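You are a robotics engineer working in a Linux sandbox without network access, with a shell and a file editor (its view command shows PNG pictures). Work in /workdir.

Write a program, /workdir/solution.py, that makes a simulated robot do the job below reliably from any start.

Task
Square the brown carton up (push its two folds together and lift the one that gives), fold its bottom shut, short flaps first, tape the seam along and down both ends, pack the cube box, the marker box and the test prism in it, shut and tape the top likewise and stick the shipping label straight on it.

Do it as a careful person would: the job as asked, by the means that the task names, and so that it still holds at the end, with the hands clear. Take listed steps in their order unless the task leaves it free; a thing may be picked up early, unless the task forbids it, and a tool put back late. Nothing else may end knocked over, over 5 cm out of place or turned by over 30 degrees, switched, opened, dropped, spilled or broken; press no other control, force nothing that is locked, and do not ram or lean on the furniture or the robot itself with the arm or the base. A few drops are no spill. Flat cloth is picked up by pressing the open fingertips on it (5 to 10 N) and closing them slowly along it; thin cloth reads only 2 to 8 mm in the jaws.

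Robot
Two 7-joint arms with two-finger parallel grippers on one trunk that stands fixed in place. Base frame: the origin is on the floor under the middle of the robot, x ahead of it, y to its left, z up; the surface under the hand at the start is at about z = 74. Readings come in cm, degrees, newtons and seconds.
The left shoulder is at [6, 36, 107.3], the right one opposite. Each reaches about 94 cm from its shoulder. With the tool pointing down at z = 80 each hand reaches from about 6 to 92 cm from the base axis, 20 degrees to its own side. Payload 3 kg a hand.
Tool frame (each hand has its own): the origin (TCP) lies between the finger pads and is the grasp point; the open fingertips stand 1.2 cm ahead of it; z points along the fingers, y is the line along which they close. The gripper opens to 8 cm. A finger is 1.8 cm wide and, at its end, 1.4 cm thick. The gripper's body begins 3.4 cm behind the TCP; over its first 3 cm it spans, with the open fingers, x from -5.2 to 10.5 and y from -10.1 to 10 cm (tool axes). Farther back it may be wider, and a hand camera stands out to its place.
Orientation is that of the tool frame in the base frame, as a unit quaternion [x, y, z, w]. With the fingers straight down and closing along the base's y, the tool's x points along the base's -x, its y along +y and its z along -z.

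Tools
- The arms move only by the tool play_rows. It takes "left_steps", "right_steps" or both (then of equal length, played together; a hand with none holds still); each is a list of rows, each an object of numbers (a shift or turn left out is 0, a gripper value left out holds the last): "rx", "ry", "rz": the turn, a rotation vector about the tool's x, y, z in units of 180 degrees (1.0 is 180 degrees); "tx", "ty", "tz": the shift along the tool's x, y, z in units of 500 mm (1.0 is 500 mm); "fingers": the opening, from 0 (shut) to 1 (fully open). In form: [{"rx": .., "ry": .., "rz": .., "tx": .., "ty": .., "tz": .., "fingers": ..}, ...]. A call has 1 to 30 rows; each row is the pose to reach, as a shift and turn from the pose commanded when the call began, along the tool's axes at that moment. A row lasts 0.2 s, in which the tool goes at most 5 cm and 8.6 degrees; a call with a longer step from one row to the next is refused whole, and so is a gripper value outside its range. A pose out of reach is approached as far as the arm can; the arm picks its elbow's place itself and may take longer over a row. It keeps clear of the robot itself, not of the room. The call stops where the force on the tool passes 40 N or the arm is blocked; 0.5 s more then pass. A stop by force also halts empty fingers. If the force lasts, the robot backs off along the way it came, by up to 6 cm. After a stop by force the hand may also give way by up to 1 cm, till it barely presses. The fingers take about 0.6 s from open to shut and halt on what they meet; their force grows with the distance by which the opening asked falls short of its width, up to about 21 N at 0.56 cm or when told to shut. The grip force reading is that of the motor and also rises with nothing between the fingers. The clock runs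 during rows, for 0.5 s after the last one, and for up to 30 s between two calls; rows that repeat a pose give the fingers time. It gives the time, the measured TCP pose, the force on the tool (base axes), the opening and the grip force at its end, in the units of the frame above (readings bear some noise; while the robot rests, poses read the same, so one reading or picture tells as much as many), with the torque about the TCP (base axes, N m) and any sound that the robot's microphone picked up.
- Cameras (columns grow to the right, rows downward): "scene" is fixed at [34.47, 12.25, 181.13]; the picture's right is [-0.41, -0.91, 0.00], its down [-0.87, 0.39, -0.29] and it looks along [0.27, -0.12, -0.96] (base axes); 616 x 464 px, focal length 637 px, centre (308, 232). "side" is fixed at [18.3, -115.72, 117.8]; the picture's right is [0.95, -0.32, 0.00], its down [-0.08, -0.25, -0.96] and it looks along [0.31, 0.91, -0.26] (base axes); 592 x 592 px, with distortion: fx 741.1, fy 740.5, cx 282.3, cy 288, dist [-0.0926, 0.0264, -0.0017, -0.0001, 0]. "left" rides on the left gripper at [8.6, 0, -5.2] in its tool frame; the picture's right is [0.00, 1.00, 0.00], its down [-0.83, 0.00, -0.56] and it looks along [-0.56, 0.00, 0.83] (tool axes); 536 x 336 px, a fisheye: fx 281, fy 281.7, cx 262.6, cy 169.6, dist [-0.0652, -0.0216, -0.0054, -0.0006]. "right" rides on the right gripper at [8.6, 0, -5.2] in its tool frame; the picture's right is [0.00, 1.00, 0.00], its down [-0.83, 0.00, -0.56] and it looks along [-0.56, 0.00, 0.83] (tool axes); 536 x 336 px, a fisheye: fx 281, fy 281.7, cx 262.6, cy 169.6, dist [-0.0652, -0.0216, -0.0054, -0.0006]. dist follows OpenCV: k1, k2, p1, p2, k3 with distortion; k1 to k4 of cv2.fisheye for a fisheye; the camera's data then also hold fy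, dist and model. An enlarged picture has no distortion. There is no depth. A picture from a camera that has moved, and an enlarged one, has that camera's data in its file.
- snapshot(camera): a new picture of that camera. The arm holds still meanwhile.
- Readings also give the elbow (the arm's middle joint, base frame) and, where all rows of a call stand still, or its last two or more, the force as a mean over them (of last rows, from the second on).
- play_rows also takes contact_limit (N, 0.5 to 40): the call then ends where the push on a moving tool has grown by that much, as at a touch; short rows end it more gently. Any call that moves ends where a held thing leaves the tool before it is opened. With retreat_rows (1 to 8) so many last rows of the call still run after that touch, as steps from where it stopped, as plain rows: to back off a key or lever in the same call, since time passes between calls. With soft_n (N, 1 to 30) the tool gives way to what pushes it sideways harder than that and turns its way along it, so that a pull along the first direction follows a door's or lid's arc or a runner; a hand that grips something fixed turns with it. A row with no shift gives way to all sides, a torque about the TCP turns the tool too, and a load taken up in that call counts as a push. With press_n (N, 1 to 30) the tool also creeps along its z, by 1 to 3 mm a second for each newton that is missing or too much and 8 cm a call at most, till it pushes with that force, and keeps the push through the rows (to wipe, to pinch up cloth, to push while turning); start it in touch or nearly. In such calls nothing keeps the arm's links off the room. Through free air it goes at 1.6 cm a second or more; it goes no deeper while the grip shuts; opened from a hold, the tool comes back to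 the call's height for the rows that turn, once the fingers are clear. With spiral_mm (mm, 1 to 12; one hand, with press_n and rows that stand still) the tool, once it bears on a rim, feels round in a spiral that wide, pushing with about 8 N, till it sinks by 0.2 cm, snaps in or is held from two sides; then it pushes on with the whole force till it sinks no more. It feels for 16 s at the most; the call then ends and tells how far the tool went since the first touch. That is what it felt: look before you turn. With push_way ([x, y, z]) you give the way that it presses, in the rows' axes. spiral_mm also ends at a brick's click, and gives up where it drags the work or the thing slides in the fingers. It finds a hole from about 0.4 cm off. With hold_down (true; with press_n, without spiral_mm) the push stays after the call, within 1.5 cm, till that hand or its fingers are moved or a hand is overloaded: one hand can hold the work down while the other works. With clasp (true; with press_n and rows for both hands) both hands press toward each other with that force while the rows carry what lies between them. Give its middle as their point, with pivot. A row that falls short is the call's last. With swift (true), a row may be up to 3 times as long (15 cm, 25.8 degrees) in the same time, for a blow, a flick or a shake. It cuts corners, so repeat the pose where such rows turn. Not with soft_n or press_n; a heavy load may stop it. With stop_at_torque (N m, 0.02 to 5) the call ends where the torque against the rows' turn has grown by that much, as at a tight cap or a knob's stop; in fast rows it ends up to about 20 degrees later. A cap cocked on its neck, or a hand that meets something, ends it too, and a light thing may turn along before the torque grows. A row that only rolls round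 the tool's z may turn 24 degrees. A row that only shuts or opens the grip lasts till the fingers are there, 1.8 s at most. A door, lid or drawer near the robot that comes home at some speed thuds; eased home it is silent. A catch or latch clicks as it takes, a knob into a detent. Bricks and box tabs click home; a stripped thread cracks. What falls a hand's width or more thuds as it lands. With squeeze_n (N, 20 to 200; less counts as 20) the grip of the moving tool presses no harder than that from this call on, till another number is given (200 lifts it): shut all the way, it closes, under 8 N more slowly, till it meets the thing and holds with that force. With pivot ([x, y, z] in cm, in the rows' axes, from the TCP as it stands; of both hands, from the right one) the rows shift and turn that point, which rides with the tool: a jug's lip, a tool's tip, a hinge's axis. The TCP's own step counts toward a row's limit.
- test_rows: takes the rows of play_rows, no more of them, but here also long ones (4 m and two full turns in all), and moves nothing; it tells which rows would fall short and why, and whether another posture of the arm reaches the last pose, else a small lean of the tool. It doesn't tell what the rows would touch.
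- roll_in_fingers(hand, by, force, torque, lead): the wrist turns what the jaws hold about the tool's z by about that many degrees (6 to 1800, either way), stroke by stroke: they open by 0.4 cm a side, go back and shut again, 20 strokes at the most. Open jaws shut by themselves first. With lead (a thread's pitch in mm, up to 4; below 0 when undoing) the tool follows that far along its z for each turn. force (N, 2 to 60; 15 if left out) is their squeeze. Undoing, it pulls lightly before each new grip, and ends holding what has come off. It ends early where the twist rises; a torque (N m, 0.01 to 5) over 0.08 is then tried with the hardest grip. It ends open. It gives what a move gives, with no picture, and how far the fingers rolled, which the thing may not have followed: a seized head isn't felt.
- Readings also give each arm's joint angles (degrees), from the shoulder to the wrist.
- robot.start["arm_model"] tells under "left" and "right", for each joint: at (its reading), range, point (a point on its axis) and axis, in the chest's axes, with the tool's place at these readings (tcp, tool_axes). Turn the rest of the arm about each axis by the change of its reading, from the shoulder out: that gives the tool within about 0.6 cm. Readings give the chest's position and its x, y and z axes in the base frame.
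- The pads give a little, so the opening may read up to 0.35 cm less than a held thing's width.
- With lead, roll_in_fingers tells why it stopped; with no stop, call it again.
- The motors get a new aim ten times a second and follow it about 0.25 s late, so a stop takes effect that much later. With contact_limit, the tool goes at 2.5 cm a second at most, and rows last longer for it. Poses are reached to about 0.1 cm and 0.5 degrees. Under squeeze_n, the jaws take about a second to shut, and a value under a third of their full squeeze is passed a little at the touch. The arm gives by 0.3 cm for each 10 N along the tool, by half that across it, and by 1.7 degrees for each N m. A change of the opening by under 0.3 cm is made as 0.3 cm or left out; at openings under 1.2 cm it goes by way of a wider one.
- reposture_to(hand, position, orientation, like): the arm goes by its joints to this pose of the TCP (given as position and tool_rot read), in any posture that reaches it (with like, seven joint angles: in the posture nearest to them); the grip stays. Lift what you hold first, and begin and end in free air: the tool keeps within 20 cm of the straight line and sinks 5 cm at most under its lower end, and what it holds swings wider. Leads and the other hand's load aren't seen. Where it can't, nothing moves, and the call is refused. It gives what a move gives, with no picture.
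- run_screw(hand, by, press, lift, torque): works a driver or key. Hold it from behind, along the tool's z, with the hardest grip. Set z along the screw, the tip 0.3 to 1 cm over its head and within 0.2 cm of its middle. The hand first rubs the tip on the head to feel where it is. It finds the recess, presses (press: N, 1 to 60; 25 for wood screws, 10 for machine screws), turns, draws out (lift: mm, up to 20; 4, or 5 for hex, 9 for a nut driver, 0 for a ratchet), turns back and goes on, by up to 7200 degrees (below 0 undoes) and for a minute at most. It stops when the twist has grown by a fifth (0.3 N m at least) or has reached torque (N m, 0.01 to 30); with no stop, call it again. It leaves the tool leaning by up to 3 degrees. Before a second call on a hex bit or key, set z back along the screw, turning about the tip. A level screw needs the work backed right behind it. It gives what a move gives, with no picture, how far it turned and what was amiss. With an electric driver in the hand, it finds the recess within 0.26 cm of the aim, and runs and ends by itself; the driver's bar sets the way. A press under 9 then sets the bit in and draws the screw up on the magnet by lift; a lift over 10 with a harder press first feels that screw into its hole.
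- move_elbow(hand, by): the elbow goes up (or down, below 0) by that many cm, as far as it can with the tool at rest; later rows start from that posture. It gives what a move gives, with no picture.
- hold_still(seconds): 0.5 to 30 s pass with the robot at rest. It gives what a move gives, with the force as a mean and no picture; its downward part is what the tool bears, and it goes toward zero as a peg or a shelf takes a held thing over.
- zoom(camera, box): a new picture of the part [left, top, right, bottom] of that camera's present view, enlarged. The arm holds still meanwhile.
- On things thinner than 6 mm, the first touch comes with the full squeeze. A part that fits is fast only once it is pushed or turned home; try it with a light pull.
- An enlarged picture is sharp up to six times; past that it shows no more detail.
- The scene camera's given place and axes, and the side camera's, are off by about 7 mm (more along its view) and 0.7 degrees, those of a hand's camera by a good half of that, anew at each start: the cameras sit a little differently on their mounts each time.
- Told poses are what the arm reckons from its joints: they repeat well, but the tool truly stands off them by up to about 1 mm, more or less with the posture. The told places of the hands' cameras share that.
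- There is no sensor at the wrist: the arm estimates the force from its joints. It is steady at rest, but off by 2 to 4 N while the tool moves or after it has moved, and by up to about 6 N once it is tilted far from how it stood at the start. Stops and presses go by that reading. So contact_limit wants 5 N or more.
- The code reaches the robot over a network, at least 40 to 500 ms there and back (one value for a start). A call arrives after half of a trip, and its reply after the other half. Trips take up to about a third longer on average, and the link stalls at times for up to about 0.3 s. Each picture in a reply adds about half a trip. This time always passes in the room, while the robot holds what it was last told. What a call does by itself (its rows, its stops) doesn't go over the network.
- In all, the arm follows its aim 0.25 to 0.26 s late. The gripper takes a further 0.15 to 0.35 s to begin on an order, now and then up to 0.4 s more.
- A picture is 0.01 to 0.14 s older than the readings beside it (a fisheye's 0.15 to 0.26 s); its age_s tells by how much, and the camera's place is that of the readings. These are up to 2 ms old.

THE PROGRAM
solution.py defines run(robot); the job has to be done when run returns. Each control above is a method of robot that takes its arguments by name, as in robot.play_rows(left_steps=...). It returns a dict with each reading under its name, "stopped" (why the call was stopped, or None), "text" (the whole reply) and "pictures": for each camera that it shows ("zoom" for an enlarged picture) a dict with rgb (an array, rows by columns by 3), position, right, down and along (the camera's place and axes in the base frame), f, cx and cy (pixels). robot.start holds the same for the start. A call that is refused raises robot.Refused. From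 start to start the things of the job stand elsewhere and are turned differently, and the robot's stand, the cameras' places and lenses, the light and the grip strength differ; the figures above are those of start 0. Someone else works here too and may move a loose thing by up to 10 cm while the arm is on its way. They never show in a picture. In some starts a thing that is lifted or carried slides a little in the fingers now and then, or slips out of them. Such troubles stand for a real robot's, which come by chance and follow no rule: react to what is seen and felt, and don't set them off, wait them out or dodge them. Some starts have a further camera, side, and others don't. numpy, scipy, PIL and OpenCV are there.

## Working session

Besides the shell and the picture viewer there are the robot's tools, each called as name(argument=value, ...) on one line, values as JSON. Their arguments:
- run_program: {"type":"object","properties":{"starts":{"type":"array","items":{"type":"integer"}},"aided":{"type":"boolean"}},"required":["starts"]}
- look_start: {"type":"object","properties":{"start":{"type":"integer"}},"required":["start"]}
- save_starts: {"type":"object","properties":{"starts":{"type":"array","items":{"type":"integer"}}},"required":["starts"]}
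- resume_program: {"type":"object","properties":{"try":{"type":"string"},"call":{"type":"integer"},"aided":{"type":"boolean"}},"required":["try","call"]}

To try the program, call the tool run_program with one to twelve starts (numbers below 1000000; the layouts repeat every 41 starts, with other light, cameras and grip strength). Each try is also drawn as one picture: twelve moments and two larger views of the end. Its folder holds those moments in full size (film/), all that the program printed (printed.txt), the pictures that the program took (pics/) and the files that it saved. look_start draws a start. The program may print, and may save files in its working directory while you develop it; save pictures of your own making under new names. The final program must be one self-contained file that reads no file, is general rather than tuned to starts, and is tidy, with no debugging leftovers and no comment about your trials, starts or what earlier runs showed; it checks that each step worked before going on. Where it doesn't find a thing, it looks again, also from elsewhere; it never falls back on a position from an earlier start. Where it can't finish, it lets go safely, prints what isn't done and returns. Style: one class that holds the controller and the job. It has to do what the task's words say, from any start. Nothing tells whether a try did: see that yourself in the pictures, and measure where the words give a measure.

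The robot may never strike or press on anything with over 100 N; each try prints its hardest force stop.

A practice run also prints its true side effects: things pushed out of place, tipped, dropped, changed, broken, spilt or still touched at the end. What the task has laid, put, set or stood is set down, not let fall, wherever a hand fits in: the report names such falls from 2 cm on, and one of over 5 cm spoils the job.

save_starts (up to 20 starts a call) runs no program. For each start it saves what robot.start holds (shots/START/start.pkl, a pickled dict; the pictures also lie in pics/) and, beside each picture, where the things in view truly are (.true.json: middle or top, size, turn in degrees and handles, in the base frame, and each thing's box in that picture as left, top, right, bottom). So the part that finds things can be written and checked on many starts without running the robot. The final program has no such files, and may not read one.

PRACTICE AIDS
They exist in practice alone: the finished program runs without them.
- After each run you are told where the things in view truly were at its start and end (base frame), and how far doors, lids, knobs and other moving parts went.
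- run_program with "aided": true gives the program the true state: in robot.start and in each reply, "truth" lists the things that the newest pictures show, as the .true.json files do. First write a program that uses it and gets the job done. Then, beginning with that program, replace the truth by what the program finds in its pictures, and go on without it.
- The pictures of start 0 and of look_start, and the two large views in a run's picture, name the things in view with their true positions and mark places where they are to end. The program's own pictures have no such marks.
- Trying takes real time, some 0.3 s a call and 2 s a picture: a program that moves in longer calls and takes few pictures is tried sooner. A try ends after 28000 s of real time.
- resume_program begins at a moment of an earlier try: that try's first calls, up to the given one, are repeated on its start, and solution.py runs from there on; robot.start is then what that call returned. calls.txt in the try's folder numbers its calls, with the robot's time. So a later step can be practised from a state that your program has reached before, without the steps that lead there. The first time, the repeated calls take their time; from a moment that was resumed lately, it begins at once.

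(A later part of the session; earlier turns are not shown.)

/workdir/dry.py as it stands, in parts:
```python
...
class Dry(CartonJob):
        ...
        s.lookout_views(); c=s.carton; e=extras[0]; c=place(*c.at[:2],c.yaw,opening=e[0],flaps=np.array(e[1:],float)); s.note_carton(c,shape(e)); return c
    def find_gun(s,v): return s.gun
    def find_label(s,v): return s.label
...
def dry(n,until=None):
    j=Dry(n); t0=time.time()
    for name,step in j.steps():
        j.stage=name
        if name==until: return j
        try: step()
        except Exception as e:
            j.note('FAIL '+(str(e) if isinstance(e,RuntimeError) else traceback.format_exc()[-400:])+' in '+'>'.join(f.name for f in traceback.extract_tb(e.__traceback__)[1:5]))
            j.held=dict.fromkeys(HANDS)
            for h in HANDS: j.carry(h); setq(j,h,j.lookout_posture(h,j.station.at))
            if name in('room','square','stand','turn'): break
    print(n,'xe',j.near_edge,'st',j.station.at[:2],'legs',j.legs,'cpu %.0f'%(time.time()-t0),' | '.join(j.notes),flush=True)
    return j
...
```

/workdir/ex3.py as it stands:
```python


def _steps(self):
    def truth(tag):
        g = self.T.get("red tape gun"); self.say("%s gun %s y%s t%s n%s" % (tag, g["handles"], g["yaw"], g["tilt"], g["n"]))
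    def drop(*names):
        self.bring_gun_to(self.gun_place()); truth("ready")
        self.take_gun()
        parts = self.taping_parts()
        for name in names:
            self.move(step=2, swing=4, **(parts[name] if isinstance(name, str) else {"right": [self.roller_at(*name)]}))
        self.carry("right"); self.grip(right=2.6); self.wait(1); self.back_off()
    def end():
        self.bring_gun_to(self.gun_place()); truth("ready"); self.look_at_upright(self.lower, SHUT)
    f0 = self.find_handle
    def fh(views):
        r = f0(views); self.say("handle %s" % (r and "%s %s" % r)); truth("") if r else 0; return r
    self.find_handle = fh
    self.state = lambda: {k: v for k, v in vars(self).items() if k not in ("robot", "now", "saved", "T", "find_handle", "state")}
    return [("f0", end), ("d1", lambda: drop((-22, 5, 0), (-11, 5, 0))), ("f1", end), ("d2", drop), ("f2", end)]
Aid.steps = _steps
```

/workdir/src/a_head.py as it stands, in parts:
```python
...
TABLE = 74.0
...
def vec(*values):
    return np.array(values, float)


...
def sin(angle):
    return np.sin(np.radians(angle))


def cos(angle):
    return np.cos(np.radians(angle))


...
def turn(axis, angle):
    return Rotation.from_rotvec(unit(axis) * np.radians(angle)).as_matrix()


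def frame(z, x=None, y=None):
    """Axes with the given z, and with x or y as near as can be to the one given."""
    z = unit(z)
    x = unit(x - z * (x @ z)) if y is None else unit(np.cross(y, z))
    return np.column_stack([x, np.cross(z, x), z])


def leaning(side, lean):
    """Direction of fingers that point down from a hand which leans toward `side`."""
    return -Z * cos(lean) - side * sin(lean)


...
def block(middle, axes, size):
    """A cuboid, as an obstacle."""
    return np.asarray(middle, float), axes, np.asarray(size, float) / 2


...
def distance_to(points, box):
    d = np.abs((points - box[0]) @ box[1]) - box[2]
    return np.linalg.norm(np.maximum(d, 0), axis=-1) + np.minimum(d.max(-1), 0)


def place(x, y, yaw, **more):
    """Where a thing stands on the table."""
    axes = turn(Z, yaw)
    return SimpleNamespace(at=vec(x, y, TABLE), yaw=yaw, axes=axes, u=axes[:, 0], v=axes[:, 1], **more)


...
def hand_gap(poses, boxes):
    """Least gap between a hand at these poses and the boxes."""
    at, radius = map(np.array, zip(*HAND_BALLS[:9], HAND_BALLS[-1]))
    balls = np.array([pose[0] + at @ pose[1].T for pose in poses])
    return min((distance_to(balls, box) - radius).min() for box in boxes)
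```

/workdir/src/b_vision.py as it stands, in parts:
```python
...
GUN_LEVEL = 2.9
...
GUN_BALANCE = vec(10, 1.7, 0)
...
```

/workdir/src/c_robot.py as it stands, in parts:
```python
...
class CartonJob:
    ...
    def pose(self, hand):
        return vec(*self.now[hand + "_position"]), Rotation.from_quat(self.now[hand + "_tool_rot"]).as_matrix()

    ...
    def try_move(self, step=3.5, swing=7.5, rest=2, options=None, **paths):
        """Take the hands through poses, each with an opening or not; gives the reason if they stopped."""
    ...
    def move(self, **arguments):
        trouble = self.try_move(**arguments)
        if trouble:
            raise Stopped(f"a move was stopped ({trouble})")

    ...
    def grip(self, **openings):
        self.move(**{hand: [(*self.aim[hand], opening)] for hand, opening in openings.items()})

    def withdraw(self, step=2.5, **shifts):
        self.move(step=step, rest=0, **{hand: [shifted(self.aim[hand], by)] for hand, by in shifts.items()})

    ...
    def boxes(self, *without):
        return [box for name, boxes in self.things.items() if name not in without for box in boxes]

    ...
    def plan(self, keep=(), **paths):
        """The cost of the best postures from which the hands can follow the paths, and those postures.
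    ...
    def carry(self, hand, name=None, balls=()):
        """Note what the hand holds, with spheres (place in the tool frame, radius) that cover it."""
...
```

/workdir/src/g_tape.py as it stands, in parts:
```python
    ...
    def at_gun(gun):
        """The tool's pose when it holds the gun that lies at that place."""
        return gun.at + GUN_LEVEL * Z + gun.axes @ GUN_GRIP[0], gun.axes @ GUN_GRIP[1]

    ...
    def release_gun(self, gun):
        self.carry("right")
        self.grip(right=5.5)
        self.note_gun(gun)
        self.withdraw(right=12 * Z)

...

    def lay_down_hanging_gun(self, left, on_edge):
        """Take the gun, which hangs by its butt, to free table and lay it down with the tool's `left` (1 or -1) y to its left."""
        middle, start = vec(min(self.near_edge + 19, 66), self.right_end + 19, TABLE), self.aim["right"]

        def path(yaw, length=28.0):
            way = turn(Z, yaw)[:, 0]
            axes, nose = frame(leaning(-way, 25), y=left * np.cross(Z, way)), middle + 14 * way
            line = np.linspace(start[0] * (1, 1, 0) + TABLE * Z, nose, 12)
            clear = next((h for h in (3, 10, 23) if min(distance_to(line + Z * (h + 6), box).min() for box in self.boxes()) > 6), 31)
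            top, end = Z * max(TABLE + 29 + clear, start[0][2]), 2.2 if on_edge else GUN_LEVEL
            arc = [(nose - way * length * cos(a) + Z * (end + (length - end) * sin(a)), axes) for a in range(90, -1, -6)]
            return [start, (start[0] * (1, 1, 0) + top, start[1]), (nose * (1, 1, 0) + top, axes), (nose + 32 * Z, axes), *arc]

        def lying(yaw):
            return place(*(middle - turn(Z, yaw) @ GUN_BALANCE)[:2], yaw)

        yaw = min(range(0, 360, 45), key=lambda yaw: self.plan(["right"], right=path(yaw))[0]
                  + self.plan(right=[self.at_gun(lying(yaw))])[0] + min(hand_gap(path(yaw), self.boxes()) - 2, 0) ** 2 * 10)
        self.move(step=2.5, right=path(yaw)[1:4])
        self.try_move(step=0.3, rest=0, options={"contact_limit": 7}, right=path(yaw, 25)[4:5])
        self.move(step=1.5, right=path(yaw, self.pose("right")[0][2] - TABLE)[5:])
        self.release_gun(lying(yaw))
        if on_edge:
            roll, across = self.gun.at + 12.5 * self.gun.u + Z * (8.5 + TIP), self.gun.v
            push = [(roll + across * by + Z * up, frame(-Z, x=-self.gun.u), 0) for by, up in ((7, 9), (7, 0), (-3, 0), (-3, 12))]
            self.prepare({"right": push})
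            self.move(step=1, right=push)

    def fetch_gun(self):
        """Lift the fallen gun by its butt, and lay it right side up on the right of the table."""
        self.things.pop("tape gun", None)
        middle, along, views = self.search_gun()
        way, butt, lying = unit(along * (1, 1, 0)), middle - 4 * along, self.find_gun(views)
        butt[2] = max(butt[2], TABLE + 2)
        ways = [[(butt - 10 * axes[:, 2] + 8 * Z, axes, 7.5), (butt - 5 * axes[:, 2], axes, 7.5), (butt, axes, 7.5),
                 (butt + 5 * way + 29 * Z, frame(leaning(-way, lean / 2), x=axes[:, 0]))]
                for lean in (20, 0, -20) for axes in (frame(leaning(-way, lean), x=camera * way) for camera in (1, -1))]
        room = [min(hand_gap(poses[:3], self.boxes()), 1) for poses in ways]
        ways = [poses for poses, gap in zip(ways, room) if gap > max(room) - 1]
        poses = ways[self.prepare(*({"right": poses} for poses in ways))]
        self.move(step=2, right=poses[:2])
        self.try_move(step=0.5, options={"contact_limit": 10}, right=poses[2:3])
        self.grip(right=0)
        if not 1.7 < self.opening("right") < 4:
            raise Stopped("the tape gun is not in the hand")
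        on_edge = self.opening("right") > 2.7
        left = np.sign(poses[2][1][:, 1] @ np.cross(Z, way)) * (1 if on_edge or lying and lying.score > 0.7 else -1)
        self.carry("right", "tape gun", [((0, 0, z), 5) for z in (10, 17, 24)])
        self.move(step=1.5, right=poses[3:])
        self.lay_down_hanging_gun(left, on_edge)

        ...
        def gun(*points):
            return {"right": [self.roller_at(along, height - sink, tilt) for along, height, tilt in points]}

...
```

resume_program(try="067_start16", call=238, aided=true)

```text
start 16: the program ran to its end; ended at 863 s after 205 calls; force stops 0; side effects: none; picture: runs/068_start16/film.png
truly, at the start (base frame, cm): brown carton middle [62.8, -3.2, 74.2], turned -100.0 degrees; cube box middle [57.3, 21.1, 75.5], turned -118.0 degrees; brown carton inside top [58.4, -2.4, 82.3], turned -100.0 degrees; marker box middle [61.1, 40.5, 75.7], turned 80.0 degrees; test prism middle [47.8, 35.0, 75.8], turned 128.0 degrees; shipping label middle [71.7, 22.3, 81.5], turned -104.0 degrees; brown carton front bottom flap middle [53.8, -1.6, 74.2], turned to 0.0 degrees (shut 90.0, open 0.0); brown carton back bottom flap middle [51.1, -17.4, 75.1], turned to 0.0 degrees (shut 90.0, open 0.0); brown carton left bottom flap middle [54.7, 1.3, 74.8], turned to 0.0 degrees (shut 90.0, open 0.0); brown carton right bottom flap middle [51.0, -20.4, 74.5], turned to -0.0 degrees (shut 90.0, open 0.0); brown carton back wall middle [60.1, -19.0, 75.1], turned to 178.0 degrees (shut 90.0, open 0.0); brown carton left wall middle [63.3, -0.2, 74.8], turned to 2.0 degrees (shut 90.0, open 0.0); brown carton right wall middle [59.6, -21.9, 74.5], turned to 2.0 degrees (shut 90.0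, open 0.0); brown carton left top flap middle [72.0, -1.7, 74.8], turned to 0.0 degrees (shut 90.0, open 0.0); brown carton front top flap middle [71.8, -4.7, 74.2], turned to 0.0 degrees (shut 90.0, open 0.0); brown carton back top flap middle [69.1, -20.5, 75.1], turned to 0.0 degrees (shut 90.0, open 0.0)
truly, at the end (base frame, cm): brown carton middle [46.2, -14.8, 87.1], turned -66.0 degrees; cube box middle [57.3, 21.1, 75.5], turned -118.0 degrees; brown carton inside top [53.7, -11.5, 91.6], turned -66.0 degrees; marker box middle [61.1, 40.5, 75.7], turned 80.0 degrees; test prism middle [47.8, 35.0, 75.8], turned 128.0 degrees; shipping label middle [71.7, 22.3, 81.5], turned -104.0 degrees; red tape gun middle [66.4, -45.0, 78.9], turned 117.0 degrees; brown carton left bottom flap middle [50.8, -5.2, 91.8], turned to 90.0 degrees (shut 90.0, open 0.0); brown carton left wall middle [49.2, -1.5, 87.1], turned to 88.4 degrees (shut 90.0, open 0.0); brown carton front bottom flap middle [49.9, -13.2, 92.2], turned to 90.3 degrees (shut 90.0, open 0.0); brown carton back bottom flap middle [57.6, -10.2, 92.2], turned to 90.3 degrees (shut 90.0, open 0.0); brown carton right wall middle [58.3, -21.9, 87.1], turned to 88.4 degrees (shut 90.0, open 0.0); brown carton left top flap middle [49.2, -1.5, 78.4], turned to -0.0 degrees (shut 90.0, open 0.0); brown carton right bottom flap middle [56.7, -18.1, 91.8], turned to 90.0 degrees (shut 90.0, open 0.0); brown carton back wall middle [61.3, -8.5, 87.1], turned to 91.6 degrees (shut 90.0, open 0.0); brown carton right top flap middle [58.3, -21.9, 78.4], turned to 0.7 degrees (shut 90.0, open 0.0)
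truly, parts that move: brown carton front bottom flap turns from 90 (shut) to 0 (open) degrees: 0 at the start, 0 to 90.3 on the way, 90.3 at the end; brown carton back bottom flap turns from 90 (shut) to 0 (open) degrees: 0 at the start, 0 to 90.3 on the way, 90.3 at the end; brown carton left bottom flap turns from 90 (shut) to 0 (open) degrees: 0 at the start, 0 to 90.1 on the way, 90 at the end; brown carton right bottom flap turns from 90 (shut) to 0 (open) degrees: -0 at the start, -0 to 90.1 on the way, 90 at the end; brown carton back wall turns from 90 (shut) to 0 (open) degrees: 178 at the start, 91.6 to 178 on the way, 91.6 at the end; brown carton left wall turns from 90 (shut) to 0 (open) degrees: 2 at the start, 2 to 88.4 on the way, 88.4 at the end; brown carton right wall turns from 90 (shut) to 0 (open) degrees: 2 at the start, 2 to 88.4 on the way, 88.4 at the end; brown carton left top flap turns from 90 (shut) to 0 (open) degrees: 0 at the start, 0 to 0 on the way, -0 at the end
handle [ 72.4 -53.3  75.4] [-0.3  0.9  0.3]
 gun [[71.3, -54.1, 77.2]] y116.0 t90 n248
handle [ 71.2 -53.6  77.1] [-0.4  0.8  0.4]
 gun [[71.3, -54.1, 77.2]] y116.0 t90 n257
STOPPED 261 in fetch_gun: the tape gun is not in the hand
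handle [ 72.3 -53.1  75.4] [-0.3  0.9  0.2]
 gun [[71.1, -53.9, 77.2]] y116.0 t90 n273
handle [ 71.1 -53.4  77. ] [-0.4  0.8  0.4]
 gun [[71.1, -53.9, 77.2]] y116.0 t90 n282
STOPPED 286 in fetch_gun: the tape gun is not in the hand
handle [ 72.1 -53.1  75.5] [-0.3  0.9  0.3]
 gun [[71.1, -53.9, 77.2]] y116.0 t90 n298
handle [ 70.9 -53.3  77.1] [-0.4  0.8  0.4]
 gun [[71.1, -53.9, 77.2]] y116.0 t90 n307
STOPPED 311 in fetch_gun: the tape gun is not in the hand
handle [ 72.1 -53.   75.5] [-0.3  0.9  0.3]
 gun [[71.0, -53.8, 77.2]] y116.0 t90 n324
handle [ 70.8 -53.3  77.1] [-0.4  0.8  0.4]
 gun [[71.0, -53.8, 77.2]] y116.0 t90 n333
STOPPED 337 in fetch_gun: the tape gun is not in the hand
handle [ 72.  -53.   75.5] [-0.3  0.9  0.3]
 gun [[71.0, -53.8, 77.2]] y116.0 t90 n350
handle [ 70.9 -53.2  77. ] [-0.4  0.8  0.4]
 gun [[71.0, -53.8, 77.2]] y116.0 t90 n359
STOPPED 363 in fetch_gun: the tape gun is not in the hand
handle [ 72.  -52.9  75.4] [-0.3  0.9  0.3]
 gun [[70.9, -53.7, 77.2]] y116.0 t90 n376
handle [ 70.8 -53.1  77.1] [-0.4  0.8  0.4]
 gun [[70.9, -53.7, 77.2]] y116.0 t90 n385
STOPPED 389 in fetch_gun: the tape gun is not in the hand
handle [ 72.  -52.8  75.3] [-0.3  0.9  0.3]
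 gun [[70.8, -53.6, 77.2]] y117.0 t90 n402
handle [ 70.7 -53.1  77.1] [-0.4  0.8  0.4]
 gun [[70.8, -53.6, 77.2]] y117.0 t90 n411
STOPPED 415 in fetch_gun: the tape gun is not in the hand
handle [ 71.9 -52.8  75.4] [-0.4  0.9  0.3]
 gun [[70.7, -53.5, 77.2]] y117.0 t90 n428
handle [ 70.6 -52.9  77.1] [-0.4  0.8  0.4]
 gun [[70.7, -53.5, 77.2]] y117.0 t90 n437
STOPPED 441 in fetch_gun: the tape gun is not in the hand
FAILED in f0 call 443: the tape gun could not be moved
done:
```

```bash
cd /workdir; grep -v "## plan" runs/068_start16/log.txt | cut -c1-260 | sed 's/l\[[^r]*r\[/r[/' | sed -n 14,28p; cat v/d2.txt | cut -c1-300
```

```text
256 play t565 r[ 66.4 -40.3 106. ] F[-0.7  0.3  1. ] g8.00 q[  2   4  -7 120   2  41  -6]
## handle [ 71.2 -53.6  77.1] [-0.4  0.8  0.4]
##  gun [[71.3, -54.1, 77.2]] y116.0 t90 n257
258 repo t570 r[ 71.3 -53.8  93.4] F[-0.2  0.9 -0.4] g8.00 q[  1  27 -15 108 -15  34  63]
259 play t572 r[ 72.1 -55.3  81.3] F[-0.4 -2.1 13.5] g7.49 q[ -4  41 -13 103 -13  25  62]
260 play t573 r[ 72.1 -55.5  81.2] F[ 0.  -0.2  0.5] g7.49 q[ -4  42 -12 103 -12  25  61] !stopped in row 2 (right hand): the force on the tool changed by as much as was asked; the com
261 play t575 r[ 72.2 -55.4  81.2] F[-1.1 -1.6 -0. ] g0.00 q[ -4  42 -12 103 -13  25  62]
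## STOPPED 261 in fetch_gun: the tape gun is not in the hand
262 play t576 r[ 72.2 -55.4  81.2] F[-1.2 -1.8  0. ] g2.50 q[ -4  42 -12 103 -13  25  62]
263 play t580 r[ 71.7 -54.5 101. ] F[ 0.2 -0.1 -2. ] g2.50 q[ -1  21 -13 103 -12  44  57]
264 repo t583 r[ 59.9 -58.3  99.2] F[ 1.3  1.4 -0.3] g2.50 q[ -5  23 -15  98  -8  80 -32]
265 hold t584 r[ 59.9 -58.3  99.2] F[ 1.3  1.1 -0.1] g2.50 q[ -5  23 -15  98  -8  80 -32]
267 repo t587 r[ 39.5 -36.  115. ] F[ 0.4 -0.2  2.7] g2.50 q[ 15 -46 -14 147  -4  73 -54]
268 hold t588 r[ 39.5 -36.  115. ] F[-0.3  0.4  2.3] g2.50 q[ 15 -46 -14 147  -4  73 -54]
271 repo t590 r[ 50.6 -55.  114. ] F[-1.3  0.3  0. ] g2.50 q[  6 -23 -28 134  -7  53 -18]
4 xe 38.66666666666666 st [ 55. -10.] legs 4 cpu 0 room:FAIL Traceback (most recent call last):
  File "/workdir/dry.py", line 83, in dry
    try: step()
         ~~~~^^
  File "job", line 1208, in make_room
  File "job", line 1664, in bring_gun_to
  File "job", line 1553, in look_at_gun
AttributeError: 'types.SimpleNamespace' object has no attribute 'score'
 in make_room>bring_gun_to>look_at_gun
5 xe 39.0 st [ 55. -10.] legs 4 cpu 0 room:FAIL Traceback (most recent call last):
  File "/workdir/dry.py", line 83, in dry
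    try: step()
         ~~~~^^
  File "job", line 1208, in make_room
  File "job", line 1664, in bring_gun_to
  File "job", line 1553, in look_at_gun
AttributeError: 'types.SimpleNamespace' object has no attribute 'score'
 in make_room>bring_gun_to>look_at_gun
7 xe 49.33333333333333 st [ 64.33 -10.  ] legs 3 cpu 0 room:FAIL Traceback (most recent call last):
  File "/workdir/dry.py", line 83, in dry
    try: step()
         ~~~~^^
  File "job", line 1208, in make_room
  File "job", line 1664, in bring_gun_to
  File "job", line 1553, in look_at_gun
AttributeError: 'types.SimpleNamespace' object has no attribute 'score'
 in make_room>bring_gun_to>look_at_gun
8 xe 38.33333333333333 st [ 55. -10.] legs 4 cpu 0 room:FAIL Traceback (most recent call last):
  File "/workdir/dry.py", line 83, in dry
    try: step()
         ~~~~^^
  File "job", line 1208, in make_room
  File "job", line 1664, in bring_gun_to
  File "job", line 1553, in look_at_gun
AttributeError: 'types.SimpleNamespace' object has no attribute 'score'
 in make_room>bring_gun_to>look_at_gun
9 xe 39.666666666666664 st [ 55. -10.] legs 4 cpu 0 room:FAIL Traceback (most recent call last):
  File "/workdir/dry.py", line 83, in dry
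    try: step()
         ~~~~^^
  File "job", line 1208, in make_room
  File "job", line 1664, in bring_gun_to
  File "job", line 1553, in look_at_gun
AttributeError: 'types.SimpleNamespace' object has no attribute 'score'
 in make_room>bring_gun_to>look_at_gun
10 xe 44.0 st [ 59. -10.] legs 3 cpu 0 room:FAIL Traceback (most recent call last):
  File "/workdir/dry.py", line 83, in dry
    try: step()
         ~~~~^^
  File "job", line 1208, in make_room
  File "job", line 1664, in bring_gun_to
  File "job", line 1553, in look_at_gun
AttributeError: 'types.SimpleNamespace' object has no attribute 'score'
 in make_room>bring_gun_to>look_at_gun
11 xe 40.666666666666664 st [ 55.67 -10.  ] legs 4 cpu 0 room:FAIL Traceback (most recent call last):
  File "/workdir/dry.py", line 83, in dry
    try: step()
         ~~~~^^
  File "job", line 1208, in make_room
  File "job", line 1664, in bring_gun_to
  File "job", line 1553, in look_at_gun
AttributeError: 'types.SimpleNamespace' object has no attribute 'score'
 in make_room>bring_gun_to>look_at_gun
13 xe 43.666666666666664 st [ 58.67 -10.  ] legs 3 cpu 0 room:FAIL Traceback (most recent call last):
  File "/workdir/dry.py", line 83, in dry
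    try: step()
         ~~~~^^
  File "job", line 1208, in make_room
  File "job", line 1664, in bring_gun_to
  File "job", line 1553, in look_at_gun
AttributeError: 'types.SimpleNamespace' object has no attribute 'score'
 in make_room>bring_gun_to>look_at_gun
14 xe 49.0 st [ 64. -10.] legs 3 cpu 0 room:FAIL Traceback (most recent call last):
  File "/workdir/dry.py", line 83, in dry
    try: step()
         ~~~~^^
  File "job", line 1208, in make_room
  File "job", line 1664, in bring_gun_to
  File "job", line 1553, in look_at_gun
AttributeError: 'types.SimpleNamespace' object has no attribute 'score'
 in make_room>bring_gun_to>look_at_gun
15 xe 38.666666666666664 st [ 55. -10.] legs 4 cpu 0 room:FAIL Traceback (most recent call last):
  File "/workdir/dry.py", line 83, in dry
    try: step()
         ~~~~^^
  File "job", line 1208, in make_room
  File "job", line 1664, in bring_gun_to
  File "job", line 1553, in look_at_gun
AttributeError: 'types.SimpleNamespace' object has no attribute 'score'
 in make_room>bring_gun_to>look_at_gun
16 xe 39.333333333333336 st [ 55. -10.] legs 4 cpu 0 room:FAIL Traceback (most recent call last):
  File "/workdir/dry.py", line 83, in dry
    try: step()
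         ~~~~^^
  File "job", line 1208, in make_room
  File "job", line 1664, in bring_gun_to
  File "job", line 1553, in look_at_gun
AttributeError: 'types.SimpleNamespace' object has no attribute 'score'
 in make_room>bring_gun_to>look_at_gun
17 xe 49.0 st [ 64. -10.] legs 3 cpu 0 room:FAIL Traceback (most recent call last):
  File "/workdir/dry.py", line 83, in dry
    try: step()
         ~~~~^^
  File "job", line 1208, in make_room
  File "job", line 1664, in bring_gun_to
  File "job", line 1553, in look_at_gun
AttributeError: 'types.SimpleNamespace' object has no attribute 'score'
 in make_room>bring_gun_to>look_at_gun
18 xe 39.333333333333336 st [ 55. -10.] legs 4 cpu 0 room:FAIL Traceback (most recent call last):
  File "/workdir/dry.py", line 83, in dry
    try: step()
         ~~~~^^
  File "job", line 1208, in make_room
  File "job", line 1664, in bring_gun_to
  File "job", line 1553, in look_at_gun
AttributeError: 'types.SimpleNamespace' object has no attribute 'score'
 in make_room>bring_gun_to>look_at_gun
19 xe 38.99999999999999 st [ 55. -10.] legs 4 cpu 0 room:FAIL Traceback (most recent call last):
  File "/workdir/dry.py", line 83, in dry
    try: step()
         ~~~~^^
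  File "job", line 1208, in make_room
  File "job", line 1664, in bring_gun_to
  File "job", line 1553, in look_at_gun
AttributeError: 'types.SimpleNamespace' object has no attribute 'score'
 in make_room>bring_gun_to>look_at_gun
20 xe 39.00000000000001 st [ 55. -10.] legs 3 cpu 0 room:FAIL Traceback (most recent call last):
  File "/workdir/dry.py", line 83, in dry
    try: step()
         ~~~~^^
  File "job", line 1208, in make_room
  File "job", line 1664, in bring_gun_to
  File "job", line 1553, in look_at_gun
AttributeError: 'types.SimpleNamespace' object has no attribute 'score'
 in make_room>bring_gun_to>look_at_gun
22 xe 44.0 st [ 59. -10.] legs 4 cpu 0 room:FAIL Traceback (most recent call last):
  File "/workdir/dry.py", line 83, in dry
    try: step()
         ~~~~^^
  File "job", line 1208, in make_room
  File "job", line 1664, in bring_gun_to
  File "job", line 1553, in look_at_gun
AttributeError: 'types.SimpleNamespace' object has no attribute 'score'
 in make_room>bring_gun_to>look_at_gun
23 xe 39.333333333333336 st [ 55. -10.] legs 4 cpu 0 room:FAIL Traceback (most recent call last):
  File "/workdir/dry.py", line 83, in dry
    try: step()
         ~~~~^^
  File "job", line 1208, in make_room
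  File "job", line 1664, in bring_gun_to
  File "job", line 1553, in look_at_gun
AttributeError: 'types.SimpleNamespace' object has no attribute 'score'
 in make_room>bring_gun_to>look_at_gun
24 xe 37.66666666666667 st [ 55. -10.] legs 3 cpu 0 room:FAIL Traceback (most recent call last):
  File "/workdir/dry.py", line 83, in dry
    try: step()
         ~~~~^^
  File "job", line 1208, in make_room
  File "job", line 1664, in bring_gun_to
  File "job", line 1553, in look_at_gun
AttributeError: 'types.SimpleNamespace' object has no attribute 'score'
 in make_room>bring_gun_to>look_at_gun
25 xe 48.666666666666664 st [ 63.67 -10.  ] legs 3 cpu 0 room:FAIL Traceback (most recent call last):
  File "/workdir/dry.py", line 83, in dry
    try: step()
         ~~~~^^
  File "job", line 1208, in make_room
  File "job", line 1664, in bring_gun_to
  File "job", line 1553, in look_at_gun
AttributeError: 'types.SimpleNamespace' object has no attribute 'score'
 in make_room>bring_gun_to>look_at_gun
26 xe 46.0 st [ 61. -10.] legs 3 cpu 0 room:FAIL Traceback (most recent call last):
  File "/workdir/dry.py", line 83, in dry
    try: step()
         ~~~~^^
  File "job", line 1208, in make_room
  File "job", line 1664, in bring_gun_to
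  File "job", line 1553, in look_at_gun
AttributeError: 'types.SimpleNamespace' object has no attribute 'score'
 in make_room>bring_gun_to>look_at_gun
27 xe 44.0 st [ 59. -10.] legs 3 cpu 0 room:FAIL Traceback (most recent call last):
  File "/workdir/dry.py", line 83, in dry
    try: step()
         ~~~~^^
  File "job", line 1208, in make_room
  File "job", line 1664, in bring_gun_to
  File "job", line 1553, in look_at_gun
AttributeError: 'types.SimpleNamespace' object has no attribute 'score'
 in make_room>bring_gun_to>look_at_gun
28 xe 38.666666666666664 st [ 55. -10.] legs 4 cpu 0 room:FAIL Traceback (most recent call last):
  File "/workdir/dry.py", line 83, in dry
    try: step()
         ~~~~^^
  File "job", line 1208, in make_room
  File "job", line 1664, in bring_gun_to
  File "job", line 1553, in look_at_gun
AttributeError: 'types.SimpleNamespace' object has no attribute 'score'
 in make_room>bring_gun_to>look_at_gun
29 xe 43.33333333333333 st [ 58.33 -10.  ] legs 4 cpu 0 room:FAIL Traceback (most recent call last):
  File "/workdir/dry.py", line 83, in dry
    try: step()
         ~~~~^^
  File "job", line 1208, in make_room
  File "job", line 1664, in bring_gun_to
  File "job", line 1553, in look_at_gun
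AttributeError: 'types.SimpleNamespace' object has no attribute 'score'
 in make_room>bring_gun_to>look_at_gun
30 xe 44.333333333333336 st [ 59.33 -10.  ] legs 3 cpu 0 room:FAIL Traceback (most recent call last):
  File "/workdir/dry.py", line 83, in dry
    try: step()
         ~~~~^^
  File "job", line 1208, in make_room
  File "job", line 1664, in bring_gun_to
  File "job", line 1553, in look_at_gun
AttributeError: 'types.SimpleNamespace' object has no attribute 'score'
 in make_room>bring_gun_to>look_at_gun
31 xe 39.33333333333334 st [ 55. -10.] legs 5 cpu 1 room:FAIL Traceback (most recent call last):
  File "/workdir/dry.py", line 83, in dry
    try: step()
         ~~~~^^
  File "job", line 1208, in make_room
  File "job", line 1664, in bring_gun_to
  File "job", line 1553, in look_at_gun
AttributeError: 'types.SimpleNamespace' object has no attribute 'score'
 in make_room>bring_gun_to>look_at_gun
33 xe 38.666666666666664 st [ 55. -10.] legs 4 cpu 0 room:FAIL Traceback (most recent call last):
  File "/workdir/dry.py", line 83, in dry
    try: step()
         ~~~~^^
  File "job", line 1208, in make_room
  File "job", line 1664, in bring_gun_to
  File "job", line 1553, in look_at_gun
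AttributeError: 'types.SimpleNamespace' object has no attribute 'score'
 in make_room>bring_gun_to>look_at_gun
34 xe 31.666666666666668 st [ 55. -10.] legs 3 cpu 0 room:FAIL Traceback (most recent call last):
  File "/workdir/dry.py", line 83, in dry
    try: step()
         ~~~~^^
  File "job", line 1208, in make_room
  File "job", line 1664, in bring_gun_to
  File "job", line 1553, in look_at_gun
AttributeError: 'types.SimpleNamespace' object has no attribute 'score'
 in make_room>bring_gun_to>look_at_gun
35 xe 45.0 st [ 60. -10.] legs 4 cpu 0 room:FAIL Traceback (most recent call last):
  File "/workdir/dry.py", line 83, in dry
    try: step()
         ~~~~^^
  File "job", line 1208, in make_room
  File "job", line 1664, in bring_gun_to
  File "job", line 1553, in look_at_gun
AttributeError: 'types.SimpleNamespace' object has no attribute 'score'
 in make_room>bring_gun_to>look_at_gun
36 xe 36.99999999999999 st [ 55. -10.] legs 4 cpu 0 room:FAIL Traceback (most recent call last):
  File "/workdir/dry.py", line 83, in dry
    try: step()
         ~~~~^^
  File "job", line 1208, in make_room
  File "job", line 1664, in bring_gun_to
  File "job", line 1553, in look_at_gun
AttributeError: 'types.SimpleNamespace' object has no attribute 'score'
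 in make_room>bring_gun_to>look_at_gun
37 xe 40.333333333333336 st [ 55.33 -10.  ] legs 4 cpu 0 room:FAIL Traceback (most recent call last):
  File "/workdir/dry.py", line 83, in dry
    try: step()
         ~~~~^^
  File "job", line 1208, in make_room
  File "job", line 1664, in bring_gun_to
  File "job", line 1553, in look_at_gun
AttributeError: 'types.SimpleNamespace' object has no attribute 'score'
 in make_room>bring_gun_to>look_at_gun
38 xe 43.0 st [ 58. -10.] legs 4 cpu 0 room:FAIL Traceback (most recent call last):
  File "/workdir/dry.py", line 83, in dry
    try: step()
         ~~~~^^
  File "job", line 1208, in make_room
  File "job", line 1664, in bring_gun_to
  File "job", line 1553, in look_at_gun
AttributeError: 'types.SimpleNamespace' object has no attribute 'score'
 in make_room>bring_gun_to>look_at_gun
39 xe 35.99999999999999 st [ 55. -10.] legs 3 cpu 0 room:FAIL Traceback (most recent call last):
  File "/workdir/dry.py", line 83, in dry
    try: step()
         ~~~~^^
  File "job", line 1208, in make_room
  File "job", line 1664, in bring_gun_to
  File "job", line 1553, in look_at_gun
AttributeError: 'types.SimpleNamespace' object has no attribute 'score'
 in make_room>bring_gun_to>look_at_gun
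```

```bash
cd /workdir; python - <<'EOF'
p='src/g_tape.py'; s=open(p).read()
s=s.replace('''        butt[2] = max(butt[2], TABLE + 2)
''','''        butt[2] = max(butt[2], TABLE + 2)
        self.things["tape gun"] = [block(middle + 16 * along, frame(along, x=Z), (10, 16, 19))]
''')
open(p,'w').write(s)
p='dry.py'; s=open(p).read()
s=s.replace("def find_gun(s,v): return s.gun","def find_gun(s,v): s.gun.score=1; return s.gun")
s=s.replace("traceback.format_exc()[-400:])","repr(e)[:100])")
open(p,'w').write(s)
p='ex3.py'; s=open(p).read()
s=s.replace("    f0 = self","    global range\n    import builtins; range = lambda *a: builtins.range(*((3,) if a == (8,) else a))\n    f0 = self")
open(p,'w').write(s)
EOF
./mk from=067_start16:drop ex3.py; (OMP_NUM_THREADS=1 nohup python dry.py 4 5 7 8 9 10 11 13 14 15 16 17 18 19 20 22 23 24 25 26 27 28 29 30 31 33 34 35 36 37 38 39 > v/d2.txt 2>&1 &)
```

```text
resume 067_start16 call 238
```

resume_program(try="067_start16", call=238, aided=true)

```text
start 16: the program ran to its end; ended at 768 s after 102 calls; force stops 0; side effects: none; picture: runs/069_start16/film.png
truly, at the start (base frame, cm): brown carton middle [62.8, -3.2, 74.2], turned -100.0 degrees; cube box middle [57.3, 21.1, 75.5], turned -118.0 degrees; brown carton inside top [58.4, -2.4, 82.3], turned -100.0 degrees; marker box middle [61.1, 40.5, 75.7], turned 80.0 degrees; test prism middle [47.8, 35.0, 75.8], turned 128.0 degrees; shipping label middle [71.7, 22.3, 81.5], turned -104.0 degrees; brown carton front bottom flap middle [53.8, -1.6, 74.2], turned to 0.0 degrees (shut 90.0, open 0.0); brown carton back bottom flap middle [51.1, -17.4, 75.1], turned to 0.0 degrees (shut 90.0, open 0.0); brown carton left bottom flap middle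 [54.7, 1.3, 74.8], turned to 0.0 degrees (shut 90.0, open 0.0); brown carton right bottom flap middle [51.0, -20.4, 74.5], turned to -0.0 degrees (shut 90.0, open 0.0); brown carton back wall middle [60.1, -19.0, 75.1], turned to 178.0 degrees (shut 90.0, open 0.0); brown carton left wall middle [63.3, -0.2, 74.8], turned to 2.0 degrees (shut 90.0, open 0.0); brown carton right wall middle [59.6, -21.9, 74.5], turned to 2.0 degrees (shut 90.0, open 0.0); brown carton left top flap middle [72.0, -1.7, 74.8], turned to 0.0 degrees (shut 90.0, open 0.0); brown carton front top flap middle [71.8, -4.7, 74.2], turned to 0.0 degrees (shut 90.0, open 0.0); brown carton back top flap middle [69.1, -20.5, 75.1], turned to 0.0 degrees (shut 90.0, open 0.0)
truly, at the end (base frame, cm): brown carton middle [46.2, -14.8, 87.1], turned -66.0 degrees; cube box middle [57.3, 21.1, 75.5], turned -118.0 degrees; brown carton inside top [53.7, -11.5, 91.6], turned -66.0 degrees; marker box middle [61.1, 40.5, 75.7], turned 80.0 degrees; test prism middle [47.8, 35.0, 75.8], turned 128.0 degrees; shipping label middle [71.7, 22.3, 81.5], turned -104.0 degrees; red tape gun middle [62.1, -44.7, 78.9], turned 146.0 degrees; brown carton right wall middle [58.3, -21.9, 87.1], turned to 88.4 degrees (shut 90.0, open 0.0); brown carton right bottom flap middle [56.7, -18.1, 91.8], turned to 90.0 degrees (shut 90.0, open 0.0); brown carton left bottom flap middle [50.8, -5.2, 91.8], turned to 90.0 degrees (shut 90.0, open 0.0); brown carton right top flap middle [58.3, -21.9, 78.4], turned to 0.7 degrees (shut 90.0, open 0.0); brown carton left wall middle [49.2, -1.5, 87.1], turned to 88.4 degrees (shut 90.0, open 0.0); brown carton front bottom flap middle [49.9, -13.2, 92.2], turned to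 90.3 degrees (shut 90.0, open 0.0); brown carton back bottom flap middle [57.6, -10.2, 92.2], turned to 90.3 degrees (shut 90.0, open 0.0); brown carton front top flap middle [46.2, -14.8, 78.0], turned to 0.7 degrees (shut 90.0, open 0.0); brown carton left top flap middle [49.2, -1.5, 78.4], turned to -0.0 degrees (shut 90.0, open 0.0)
truly, parts that move: brown carton front bottom flap turns from 90 (shut) to 0 (open) degrees: 0 at the start, 0 to 90.3 on the way, 90.3 at the end; brown carton back bottom flap turns from 90 (shut) to 0 (open) degrees: 0 at the start, 0 to 90.3 on the way, 90.3 at the end; brown carton left bottom flap turns from 90 (shut) to 0 (open) degrees: 0 at the start, 0 to 90 on the way, 90 at the end; brown carton right bottom flap turns from 90 (shut) to 0 (open) degrees: -0 at the start, -0 to 90 on the way, 90 at the end; brown carton back wall turns from 90 (shut) to 0 (open) degrees: 178 at the start, 91.6 to 178 on the way, 91.6 at the end; brown carton left wall turns from 90 (shut) to 0 (open) degrees: 2 at the start, 2 to 88.4 on the way, 88.4 at the end; brown carton right wall turns from 90 (shut) to 0 (open) degrees: 2 at the start, 2 to 88.4 on the way, 88.4 at the end; brown carton left top flap turns from 90 (shut) to 0 (open) degrees: 0 at the start, 0 to 0 on the way, -0 at the end
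handle [ 72.3 -53.4  75.6] [-0.3  0.9  0.3]
 gun [[71.3, -54.1, 77.2]] y116.0 t90 n248
handle [ 71.1 -53.5  77.1] [-0.4  0.8  0.4]
 gun [[71.3, -54.1, 77.2]] y116.0 t90 n257
handle [ 69.7 -51.2  75.6] [-0.6  0.7  0.3]
 gun [[69.0, -52.0, 77.2]] y135.0 t90 n282
handle [ 68.7 -51.7  77.3] [-0.7  0.6  0.4]
 gun [[69.0, -52.0, 77.2]] y135.0 t90 n291
handle [ 69.7 -51.2  75.5] [-0.6  0.7  0.3]
 gun [[69.0, -51.9, 77.2]] y135.0 t90 n317
handle [ 68.7 -51.5  77.1] [-0.7  0.6  0.4]
 gun [[69.0, -51.9, 77.2]] y135.0 t90 n326
FAILED in f0 call 340: the tape gun could not be moved
done:
```

```bash
cd /workdir; grep -v "## plan" runs/069_start16/log.txt | cut -c1-200 | sed 's/l\[[^r]*r\[/r[/' | sed -n 17,34p; grep "## plan" runs/069_start16/log.txt | awk '{print $4}' | sed -n 14,50p | tr '\n' ' '; cat v/d2.txt | cut -c1-200
```

```text
258 repo t571 r[ 72.7 -56.8  94. ] F[-0.4  1.   0.8] g8.00 q[ -10   34   -9   90    6   57 -138]
259 play t574 r[ 72.8 -56.8  81. ] F[-0.8 -1.4  0.4] g7.49 q[ -10   46   -8   90    9   45 -138]
260 play t577 r[ 72.8 -56.8  76. ] F[-0.3  0.3  1.7] g7.49 q[ -11   52   -7   88    9   41 -138]
261 play t579 r[ 72.8 -56.8  76. ] F[-0.7  0.4  1.9] g3.39 q[ -11   52   -7   88    9   41 -138]
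262 play t584 r[ 70.6 -52.4 105. ] F[ 0.3  0.1 -4.5] g3.39 q[  -6   22   -9   92    4   67 -133]
263 play t588 r[ 47.9 -42.8 106.1] F[ 0.   0.3 -1.7] g3.39 q[  -8   -7   -7  127   12   83 -153]
264 play t593 r[ 47.9 -42.8  99. ] F[ 0.7  1.  -1. ] g3.39 q[  -8   -2   -7  132   13   73 -156]
265 play t600 r[ 65.4 -60.4  76.3] F[ 0.6 -2.   3.5] g3.39 q[ -18   56  -10   76   18   74 -168]
266 play t601 r[ 65.4 -60.4  76.3] F[0.  0.  4.1] g3.39 q[ -18   56  -10   76   18   74 -168]
267 play t603 r[ 65.4 -60.4  76.4] F[-0.3 -1.2  1.3] g5.50 q[ -18   56  -10   77   18   73 -168]
268 play t605 r[ 65.5 -60.4  88.2] F[ 0.3 -0.2  1.7] g5.50 q[ -18   44  -10   79   15   82 -167]
269 repo t607 r[ 52.1 -54.7  92.7] F[ 2.6 -0.3  0.6] g5.50 q[ -16    4   -6  137    1   39 -158]
270 play t614 r[ 59.2 -47.5  93.6] F[ 1.1 -1.7  0.3] g0.00 q[ -10   10   -2  127    0   43 -147]
271 play t615 r[ 59.2 -47.5  95.6] F[-1.9 -0.2  0.4] g0.00 q[ -10    8   -2  127    0   46 -147]
272 repo t620 r[ 62.4 -55.   99.2] F[0.9 1.  1.4] g0.00 q[-19  26  -4  92  11  85  20]
273 hold t621 r[ 62.4 -55.   99.2] F[0.9 1.1 1.5] g0.00 q[-19  26  -4  92  11  85  20]
275 repo t623 r[ 52.6 -44.  112.8] F[ 0.1 -0.6  0.2] g0.00 q[ -3 -10  -8 120   4  79 -17]
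276 repo t625 r[ 39.5 -36.  115. ] F[-0.3 -0.8  0.2] g0.00 q[ 15 -46 -15 147  -4  73 -53]
0.4 0.4 0.4 0.4 1.2 0.8 0.4 1.3 0.0 1.0 0.0 0.8 0.0 0.6 2.2 0.4 1514.3 0.6 3454.0 0.7 1623.3 1.0 0.7 0.8 0.5 0.5 0.5 0.5 0.7 0.5 0.7 0.5 0.5 0.6 0.5 0.6 0.4 4 xe 38.66666666666666 st [ 53.67 -13.  ] legs 141 cpu 22 
5 xe 39.0 st [ 54. -13.] legs 140 cpu 33 square:open_walls left ball24 feeder -1 | pack:take_item left ball20 feeder -1 | pack:grip left ball20 feeder -1 | pack:withdraw left ball20 feeder -1 | tape2:
7 xe 49.33333333333333 st [61.33 -9.  ] legs 130 cpu 32 
8 xe 38.33333333333333 st [ 53.33 -13.  ] legs 135 cpu 25 tidy:withdraw right short 2
9 xe 39.666666666666664 st [ 54.67 -13.  ] legs 132 cpu 27 tidy:withdraw right short 3
10 xe 44.0 st [ 57.5 -11. ] legs 127 cpu 26 pack:withdraw left ball31 feeder -1 | tidy:withdraw right short 4
11 xe 40.666666666666664 st [ 54.17 -13.  ] legs 142 cpu 31 pack:take_item left ball28 feeder -1 | pack:grip left ball23 feeder -0 | pack:withdraw left ball29 feeder -2 | tidy:withdraw right short 2
13 xe 43.666666666666664 st [ 57.17 -11.  ] legs 128 cpu 31 tape:grasp_gun cost 31 | pack:withdraw left ball31 feeder -1 | tidy:withdraw right short 3
14 xe 49.0 st [61. -7.] legs 131 cpu 32 
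15 xe 38.666666666666664 st [ 53.67 -13.  ] legs 127 cpu 25 pack:take_item left ball23 feeder -0 | pack:grip left ball23 feeder -0 | pack:withdraw left ball23 feeder -0 | tidy:withdraw right short 3
16 xe 39.333333333333336 st [ 54.33 -13.  ] legs 132 cpu 26 tidy:withdraw right short 3
17 xe 49.0 st [ 61. -13.] legs 129 cpu 28 
18 xe 39.333333333333336 st [ 54.33 -13.  ] legs 134 cpu 27 pack:take_item left ball20 feeder -3 | pack:grip left ball20 feeder -3 | pack:withdraw left ball20 feeder -3 | tidy:withdraw right short 4
```

```bash
cd /workdir; python - <<'EOF'
p='src/g_tape.py'; s=open(p).read()
a=s.index('    def lay_down_hanging_gun'); b=s.index('    def fetch_gun')
s=s[:a]+'''    def lay_down_hanging_gun(self, left, on_edge):
        """Take the gun, which hangs by its butt, to free table and lay it down with the tool's `left` (1 or -1) y to its left.

        A gun that was taken on its edge comes down on its roll, and is then rolled over to the right.
        """
        middle, start = vec(min(self.near_edge + 19, 66), self.right_end + 21, TABLE), self.aim["right"]

        def path(yaw, length=28.0):
            way, side = turn(Z, yaw)[:, 0], turn(Z, yaw)[:, 1]
            axes, nose = frame(leaning(-way, 0 if on_edge else 25), y=left * side), middle + 14 * way + 6 * on_edge * side
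            line = np.linspace(start[0] * (1, 1, 0) + TABLE * Z, nose, 12)
            clear = next((h for h in (3, 10, 23) if min(distance_to(line + Z * (h + 6), box).min() for box in self.boxes()) > 6), 31)
            top, end = Z * max(TABLE + 29 + clear, start[0][2]), 8.1 if on_edge else GUN_LEVEL
            arc = [(nose - way * length * cos(a) + Z * (end + (length - end) * sin(a)), axes) for a in range(90, -1, -6)]
            rim = nose - way * length - 2.7 * side
            arc += [(rim + turn(way, a) @ (arc[-1][0] - rim), turn(way, a) @ axes) for a in (14, 28, 42)] * on_edge
            return [start, (start[0] * (1, 1, 0) + top, start[1]), (nose * (1, 1, 0) + top, axes), (nose + 32 * Z, axes), *arc]

        def lying(yaw):
            return place(*(middle - turn(Z, yaw) @ GUN_BALANCE)[:2], yaw)

        self.things.pop("tape gun", None)
        yaw = min(range(0, 360, 45), key=lambda yaw: self.plan(["right"], right=path(yaw))[0]
                  + self.plan(right=[self.at_gun(lying(yaw))])[0] + min(hand_gap(path(yaw), self.boxes()) - 2, 0) ** 2 * 10)
        self.move(step=2.5, right=path(yaw)[1:4])
        self.try_move(step=0.3, rest=0, options={"contact_limit": 7}, right=path(yaw, 22)[4:5])
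        self.move(step=1.5, swing=5, right=path(yaw, self.pose("right")[0][2] - TABLE)[5:])
        self.carry("right")
        self.grip(right=7)
        self.withdraw(step=1, right=-6 * self.aim["right"][1][:, 2])
        self.release_gun(lying(yaw))

'''+s[b:]
s=s.replace("        self.things.pop(\"tape gun\", None)\n        yaw = min","        yaw = min")
open(p,'w').write(s)
EOF
./mk from=067_start16:drop ex3.py
```

```text
resume 067_start16 call 238
```

resume_program(try="067_start16", call=238, aided=true)

```text
start 16: the program ran to its end; ended at 837 s after 148 calls; force stops 0; side effects: none; picture: runs/070_start16/film.png
truly, at the start (base frame, cm): brown carton middle [62.8, -3.2, 74.2], turned -100.0 degrees; cube box middle [57.3, 21.1, 75.5], turned -118.0 degrees; brown carton inside top [58.4, -2.4, 82.3], turned -100.0 degrees; marker box middle [61.1, 40.5, 75.7], turned 80.0 degrees; test prism middle [47.8, 35.0, 75.8], turned 128.0 degrees; shipping label middle [71.7, 22.3, 81.5], turned -104.0 degrees; brown carton front bottom flap middle [53.8, -1.6, 74.2], turned to 0.0 degrees (shut 90.0, open 0.0); brown carton back bottom flap middle [51.1, -17.4, 75.1], turned to 0.0 degrees (shut 90.0, open 0.0); brown carton left bottom flap middle [54.7, 1.3, 74.8], turned to 0.0 degrees (shut 90.0, open 0.0); brown carton right bottom flap middle [51.0, -20.4, 74.5], turned to -0.0 degrees (shut 90.0, open 0.0); brown carton back wall middle [60.1, -19.0, 75.1], turned to 178.0 degrees (shut 90.0, open 0.0); brown carton left wall middle [63.3, -0.2, 74.8], turned to 2.0 degrees (shut 90.0, open 0.0); brown carton right wall middle [59.6, -21.9, 74.5], turned to 2.0 degrees (shut 90.0, open 0.0); brown carton left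 top flap middle [72.0, -1.7, 74.8], turned to 0.0 degrees (shut 90.0, open 0.0); brown carton front top flap middle [71.8, -4.7, 74.2], turned to 0.0 degrees (shut 90.0, open 0.0); brown carton back top flap middle [69.1, -20.5, 75.1], turned to 0.0 degrees (shut 90.0, open 0.0)
truly, at the end (base frame, cm): brown carton middle [36.5, -17.9, 87.1], turned -65.0 degrees; cube box middle [57.3, 21.1, 75.5], turned -118.0 degrees; brown carton inside top [43.9, -14.5, 91.6], turned -65.0 degrees; marker box middle [61.1, 40.5, 75.7], turned 80.0 degrees; test prism middle [47.8, 35.0, 75.8], turned 128.0 degrees; shipping label middle [71.7, 22.3, 81.5], turned -104.0 degrees; red tape gun middle [56.5, -60.7, 76.9], turned -165.0 degrees; brown carton left bottom flap middle [40.9, -8.3, 91.8], turned to 90.0 degrees (shut 90.0, open 0.0); brown carton left wall middle [39.2, -4.5, 87.1], turned to 88.4 degrees (shut 90.0, open 0.0); brown carton back bottom flap middle [47.8, -13.1, 92.2], turned to 90.3 degrees (shut 90.0, open 0.0); brown carton front bottom flap middle [40.1, -16.2, 92.2], turned to 90.3 degrees (shut 90.0, open 0.0); brown carton right wall middle [48.7, -24.8, 87.1], turned to 88.4 degrees (shut 90.0, open 0.0); brown carton right top flap middle [48.7, -24.8, 78.4], turned to -0.7 degrees (shut 90.0, open 0.0); brown carton back wall middle [51.5, -11.4, 87.1], turned to 91.6 degrees (shut 90.0, open 0.0); brown carton right bottom flap middle [47.1, -21.1, 91.8], turned to 90.0 degrees (shut 90.0, open 0.0); brown carton left top flap middle [39.3, -4.6, 78.4], turned to 0.4 degrees (shut 90.0, open 0.0)
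truly, parts that move: brown carton front bottom flap turns from 90 (shut) to 0 (open) degrees: 0 at the start, 0 to 90.3 on the way, 90.3 at the end; brown carton back bottom flap turns from 90 (shut) to 0 (open) degrees: 0 at the start, 0 to 90.3 on the way, 90.3 at the end; brown carton left bottom flap turns from 90 (shut) to 0 (open) degrees: 0 at the start, 0 to 90.3 on the way, 90 at the end; brown carton right bottom flap turns from 90 (shut) to 0 (open) degrees: -0 at the start, -0 to 90.1 on the way, 90 at the end; brown carton back wall turns from 90 (shut) to 0 (open) degrees: 178 at the start, 91.6 to 178 on the way, 91.6 at the end; brown carton left wall turns from 90 (shut) to 0 (open) degrees: 2 at the start, 2 to 88.4 on the way, 88.4 at the end; brown carton right wall turns from 90 (shut) to 0 (open) degrees: 2 at the start, 2 to 88.4 on the way, 88.4 at the end; brown carton left top flap turns from 90 (shut) to 0 (open) degrees: 0 at the start, 0 to 0.4 on the way, 0.4 at the end
handle [ 72.5 -53.4  75.3] [-0.3  0.9  0.3]
 gun [[71.3, -54.1, 77.2]] y116.0 t90 n248
handle [ 71.1 -53.5  77.1] [-0.4  0.8  0.4]
 gun [[71.3, -54.1, 77.2]] y116.0 t90 n257
ready gun [[65.4, -56.4, 76.9]] y-165.0 t0 n284
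ready gun [[65.4, -56.4, 76.9]] y-165.0 t0 n291
handle None
handle [ 57.  -12.2  94.9] [ 0.3  0.9 -0.2]
 gun [[59.0, -21.7, 109.2]] y114.0 t90 n324
handle [ 56.5 -12.9  94.9] [ 0.2  0.9 -0.3]
 gun [[59.0, -21.7, 109.2]] y114.0 t90 n334
STOPPED 338 in fetch_gun: the tape gun is not in the hand
handle [ 59.8 -24.4  95.4] [-0.7  0.7 -0. ]
 gun [[60.3, -24.8, 95.3]] y141.0 t0 n351
handle [ 59.9 -24.4  95.4] [-0.8  0.6  0. ]
 gun [[60.3, -24.8, 95.3]] y141.0 t0 n360
FAILED in f1 call 386: the tape gun could not be moved
done: f0 288, d1 308
```

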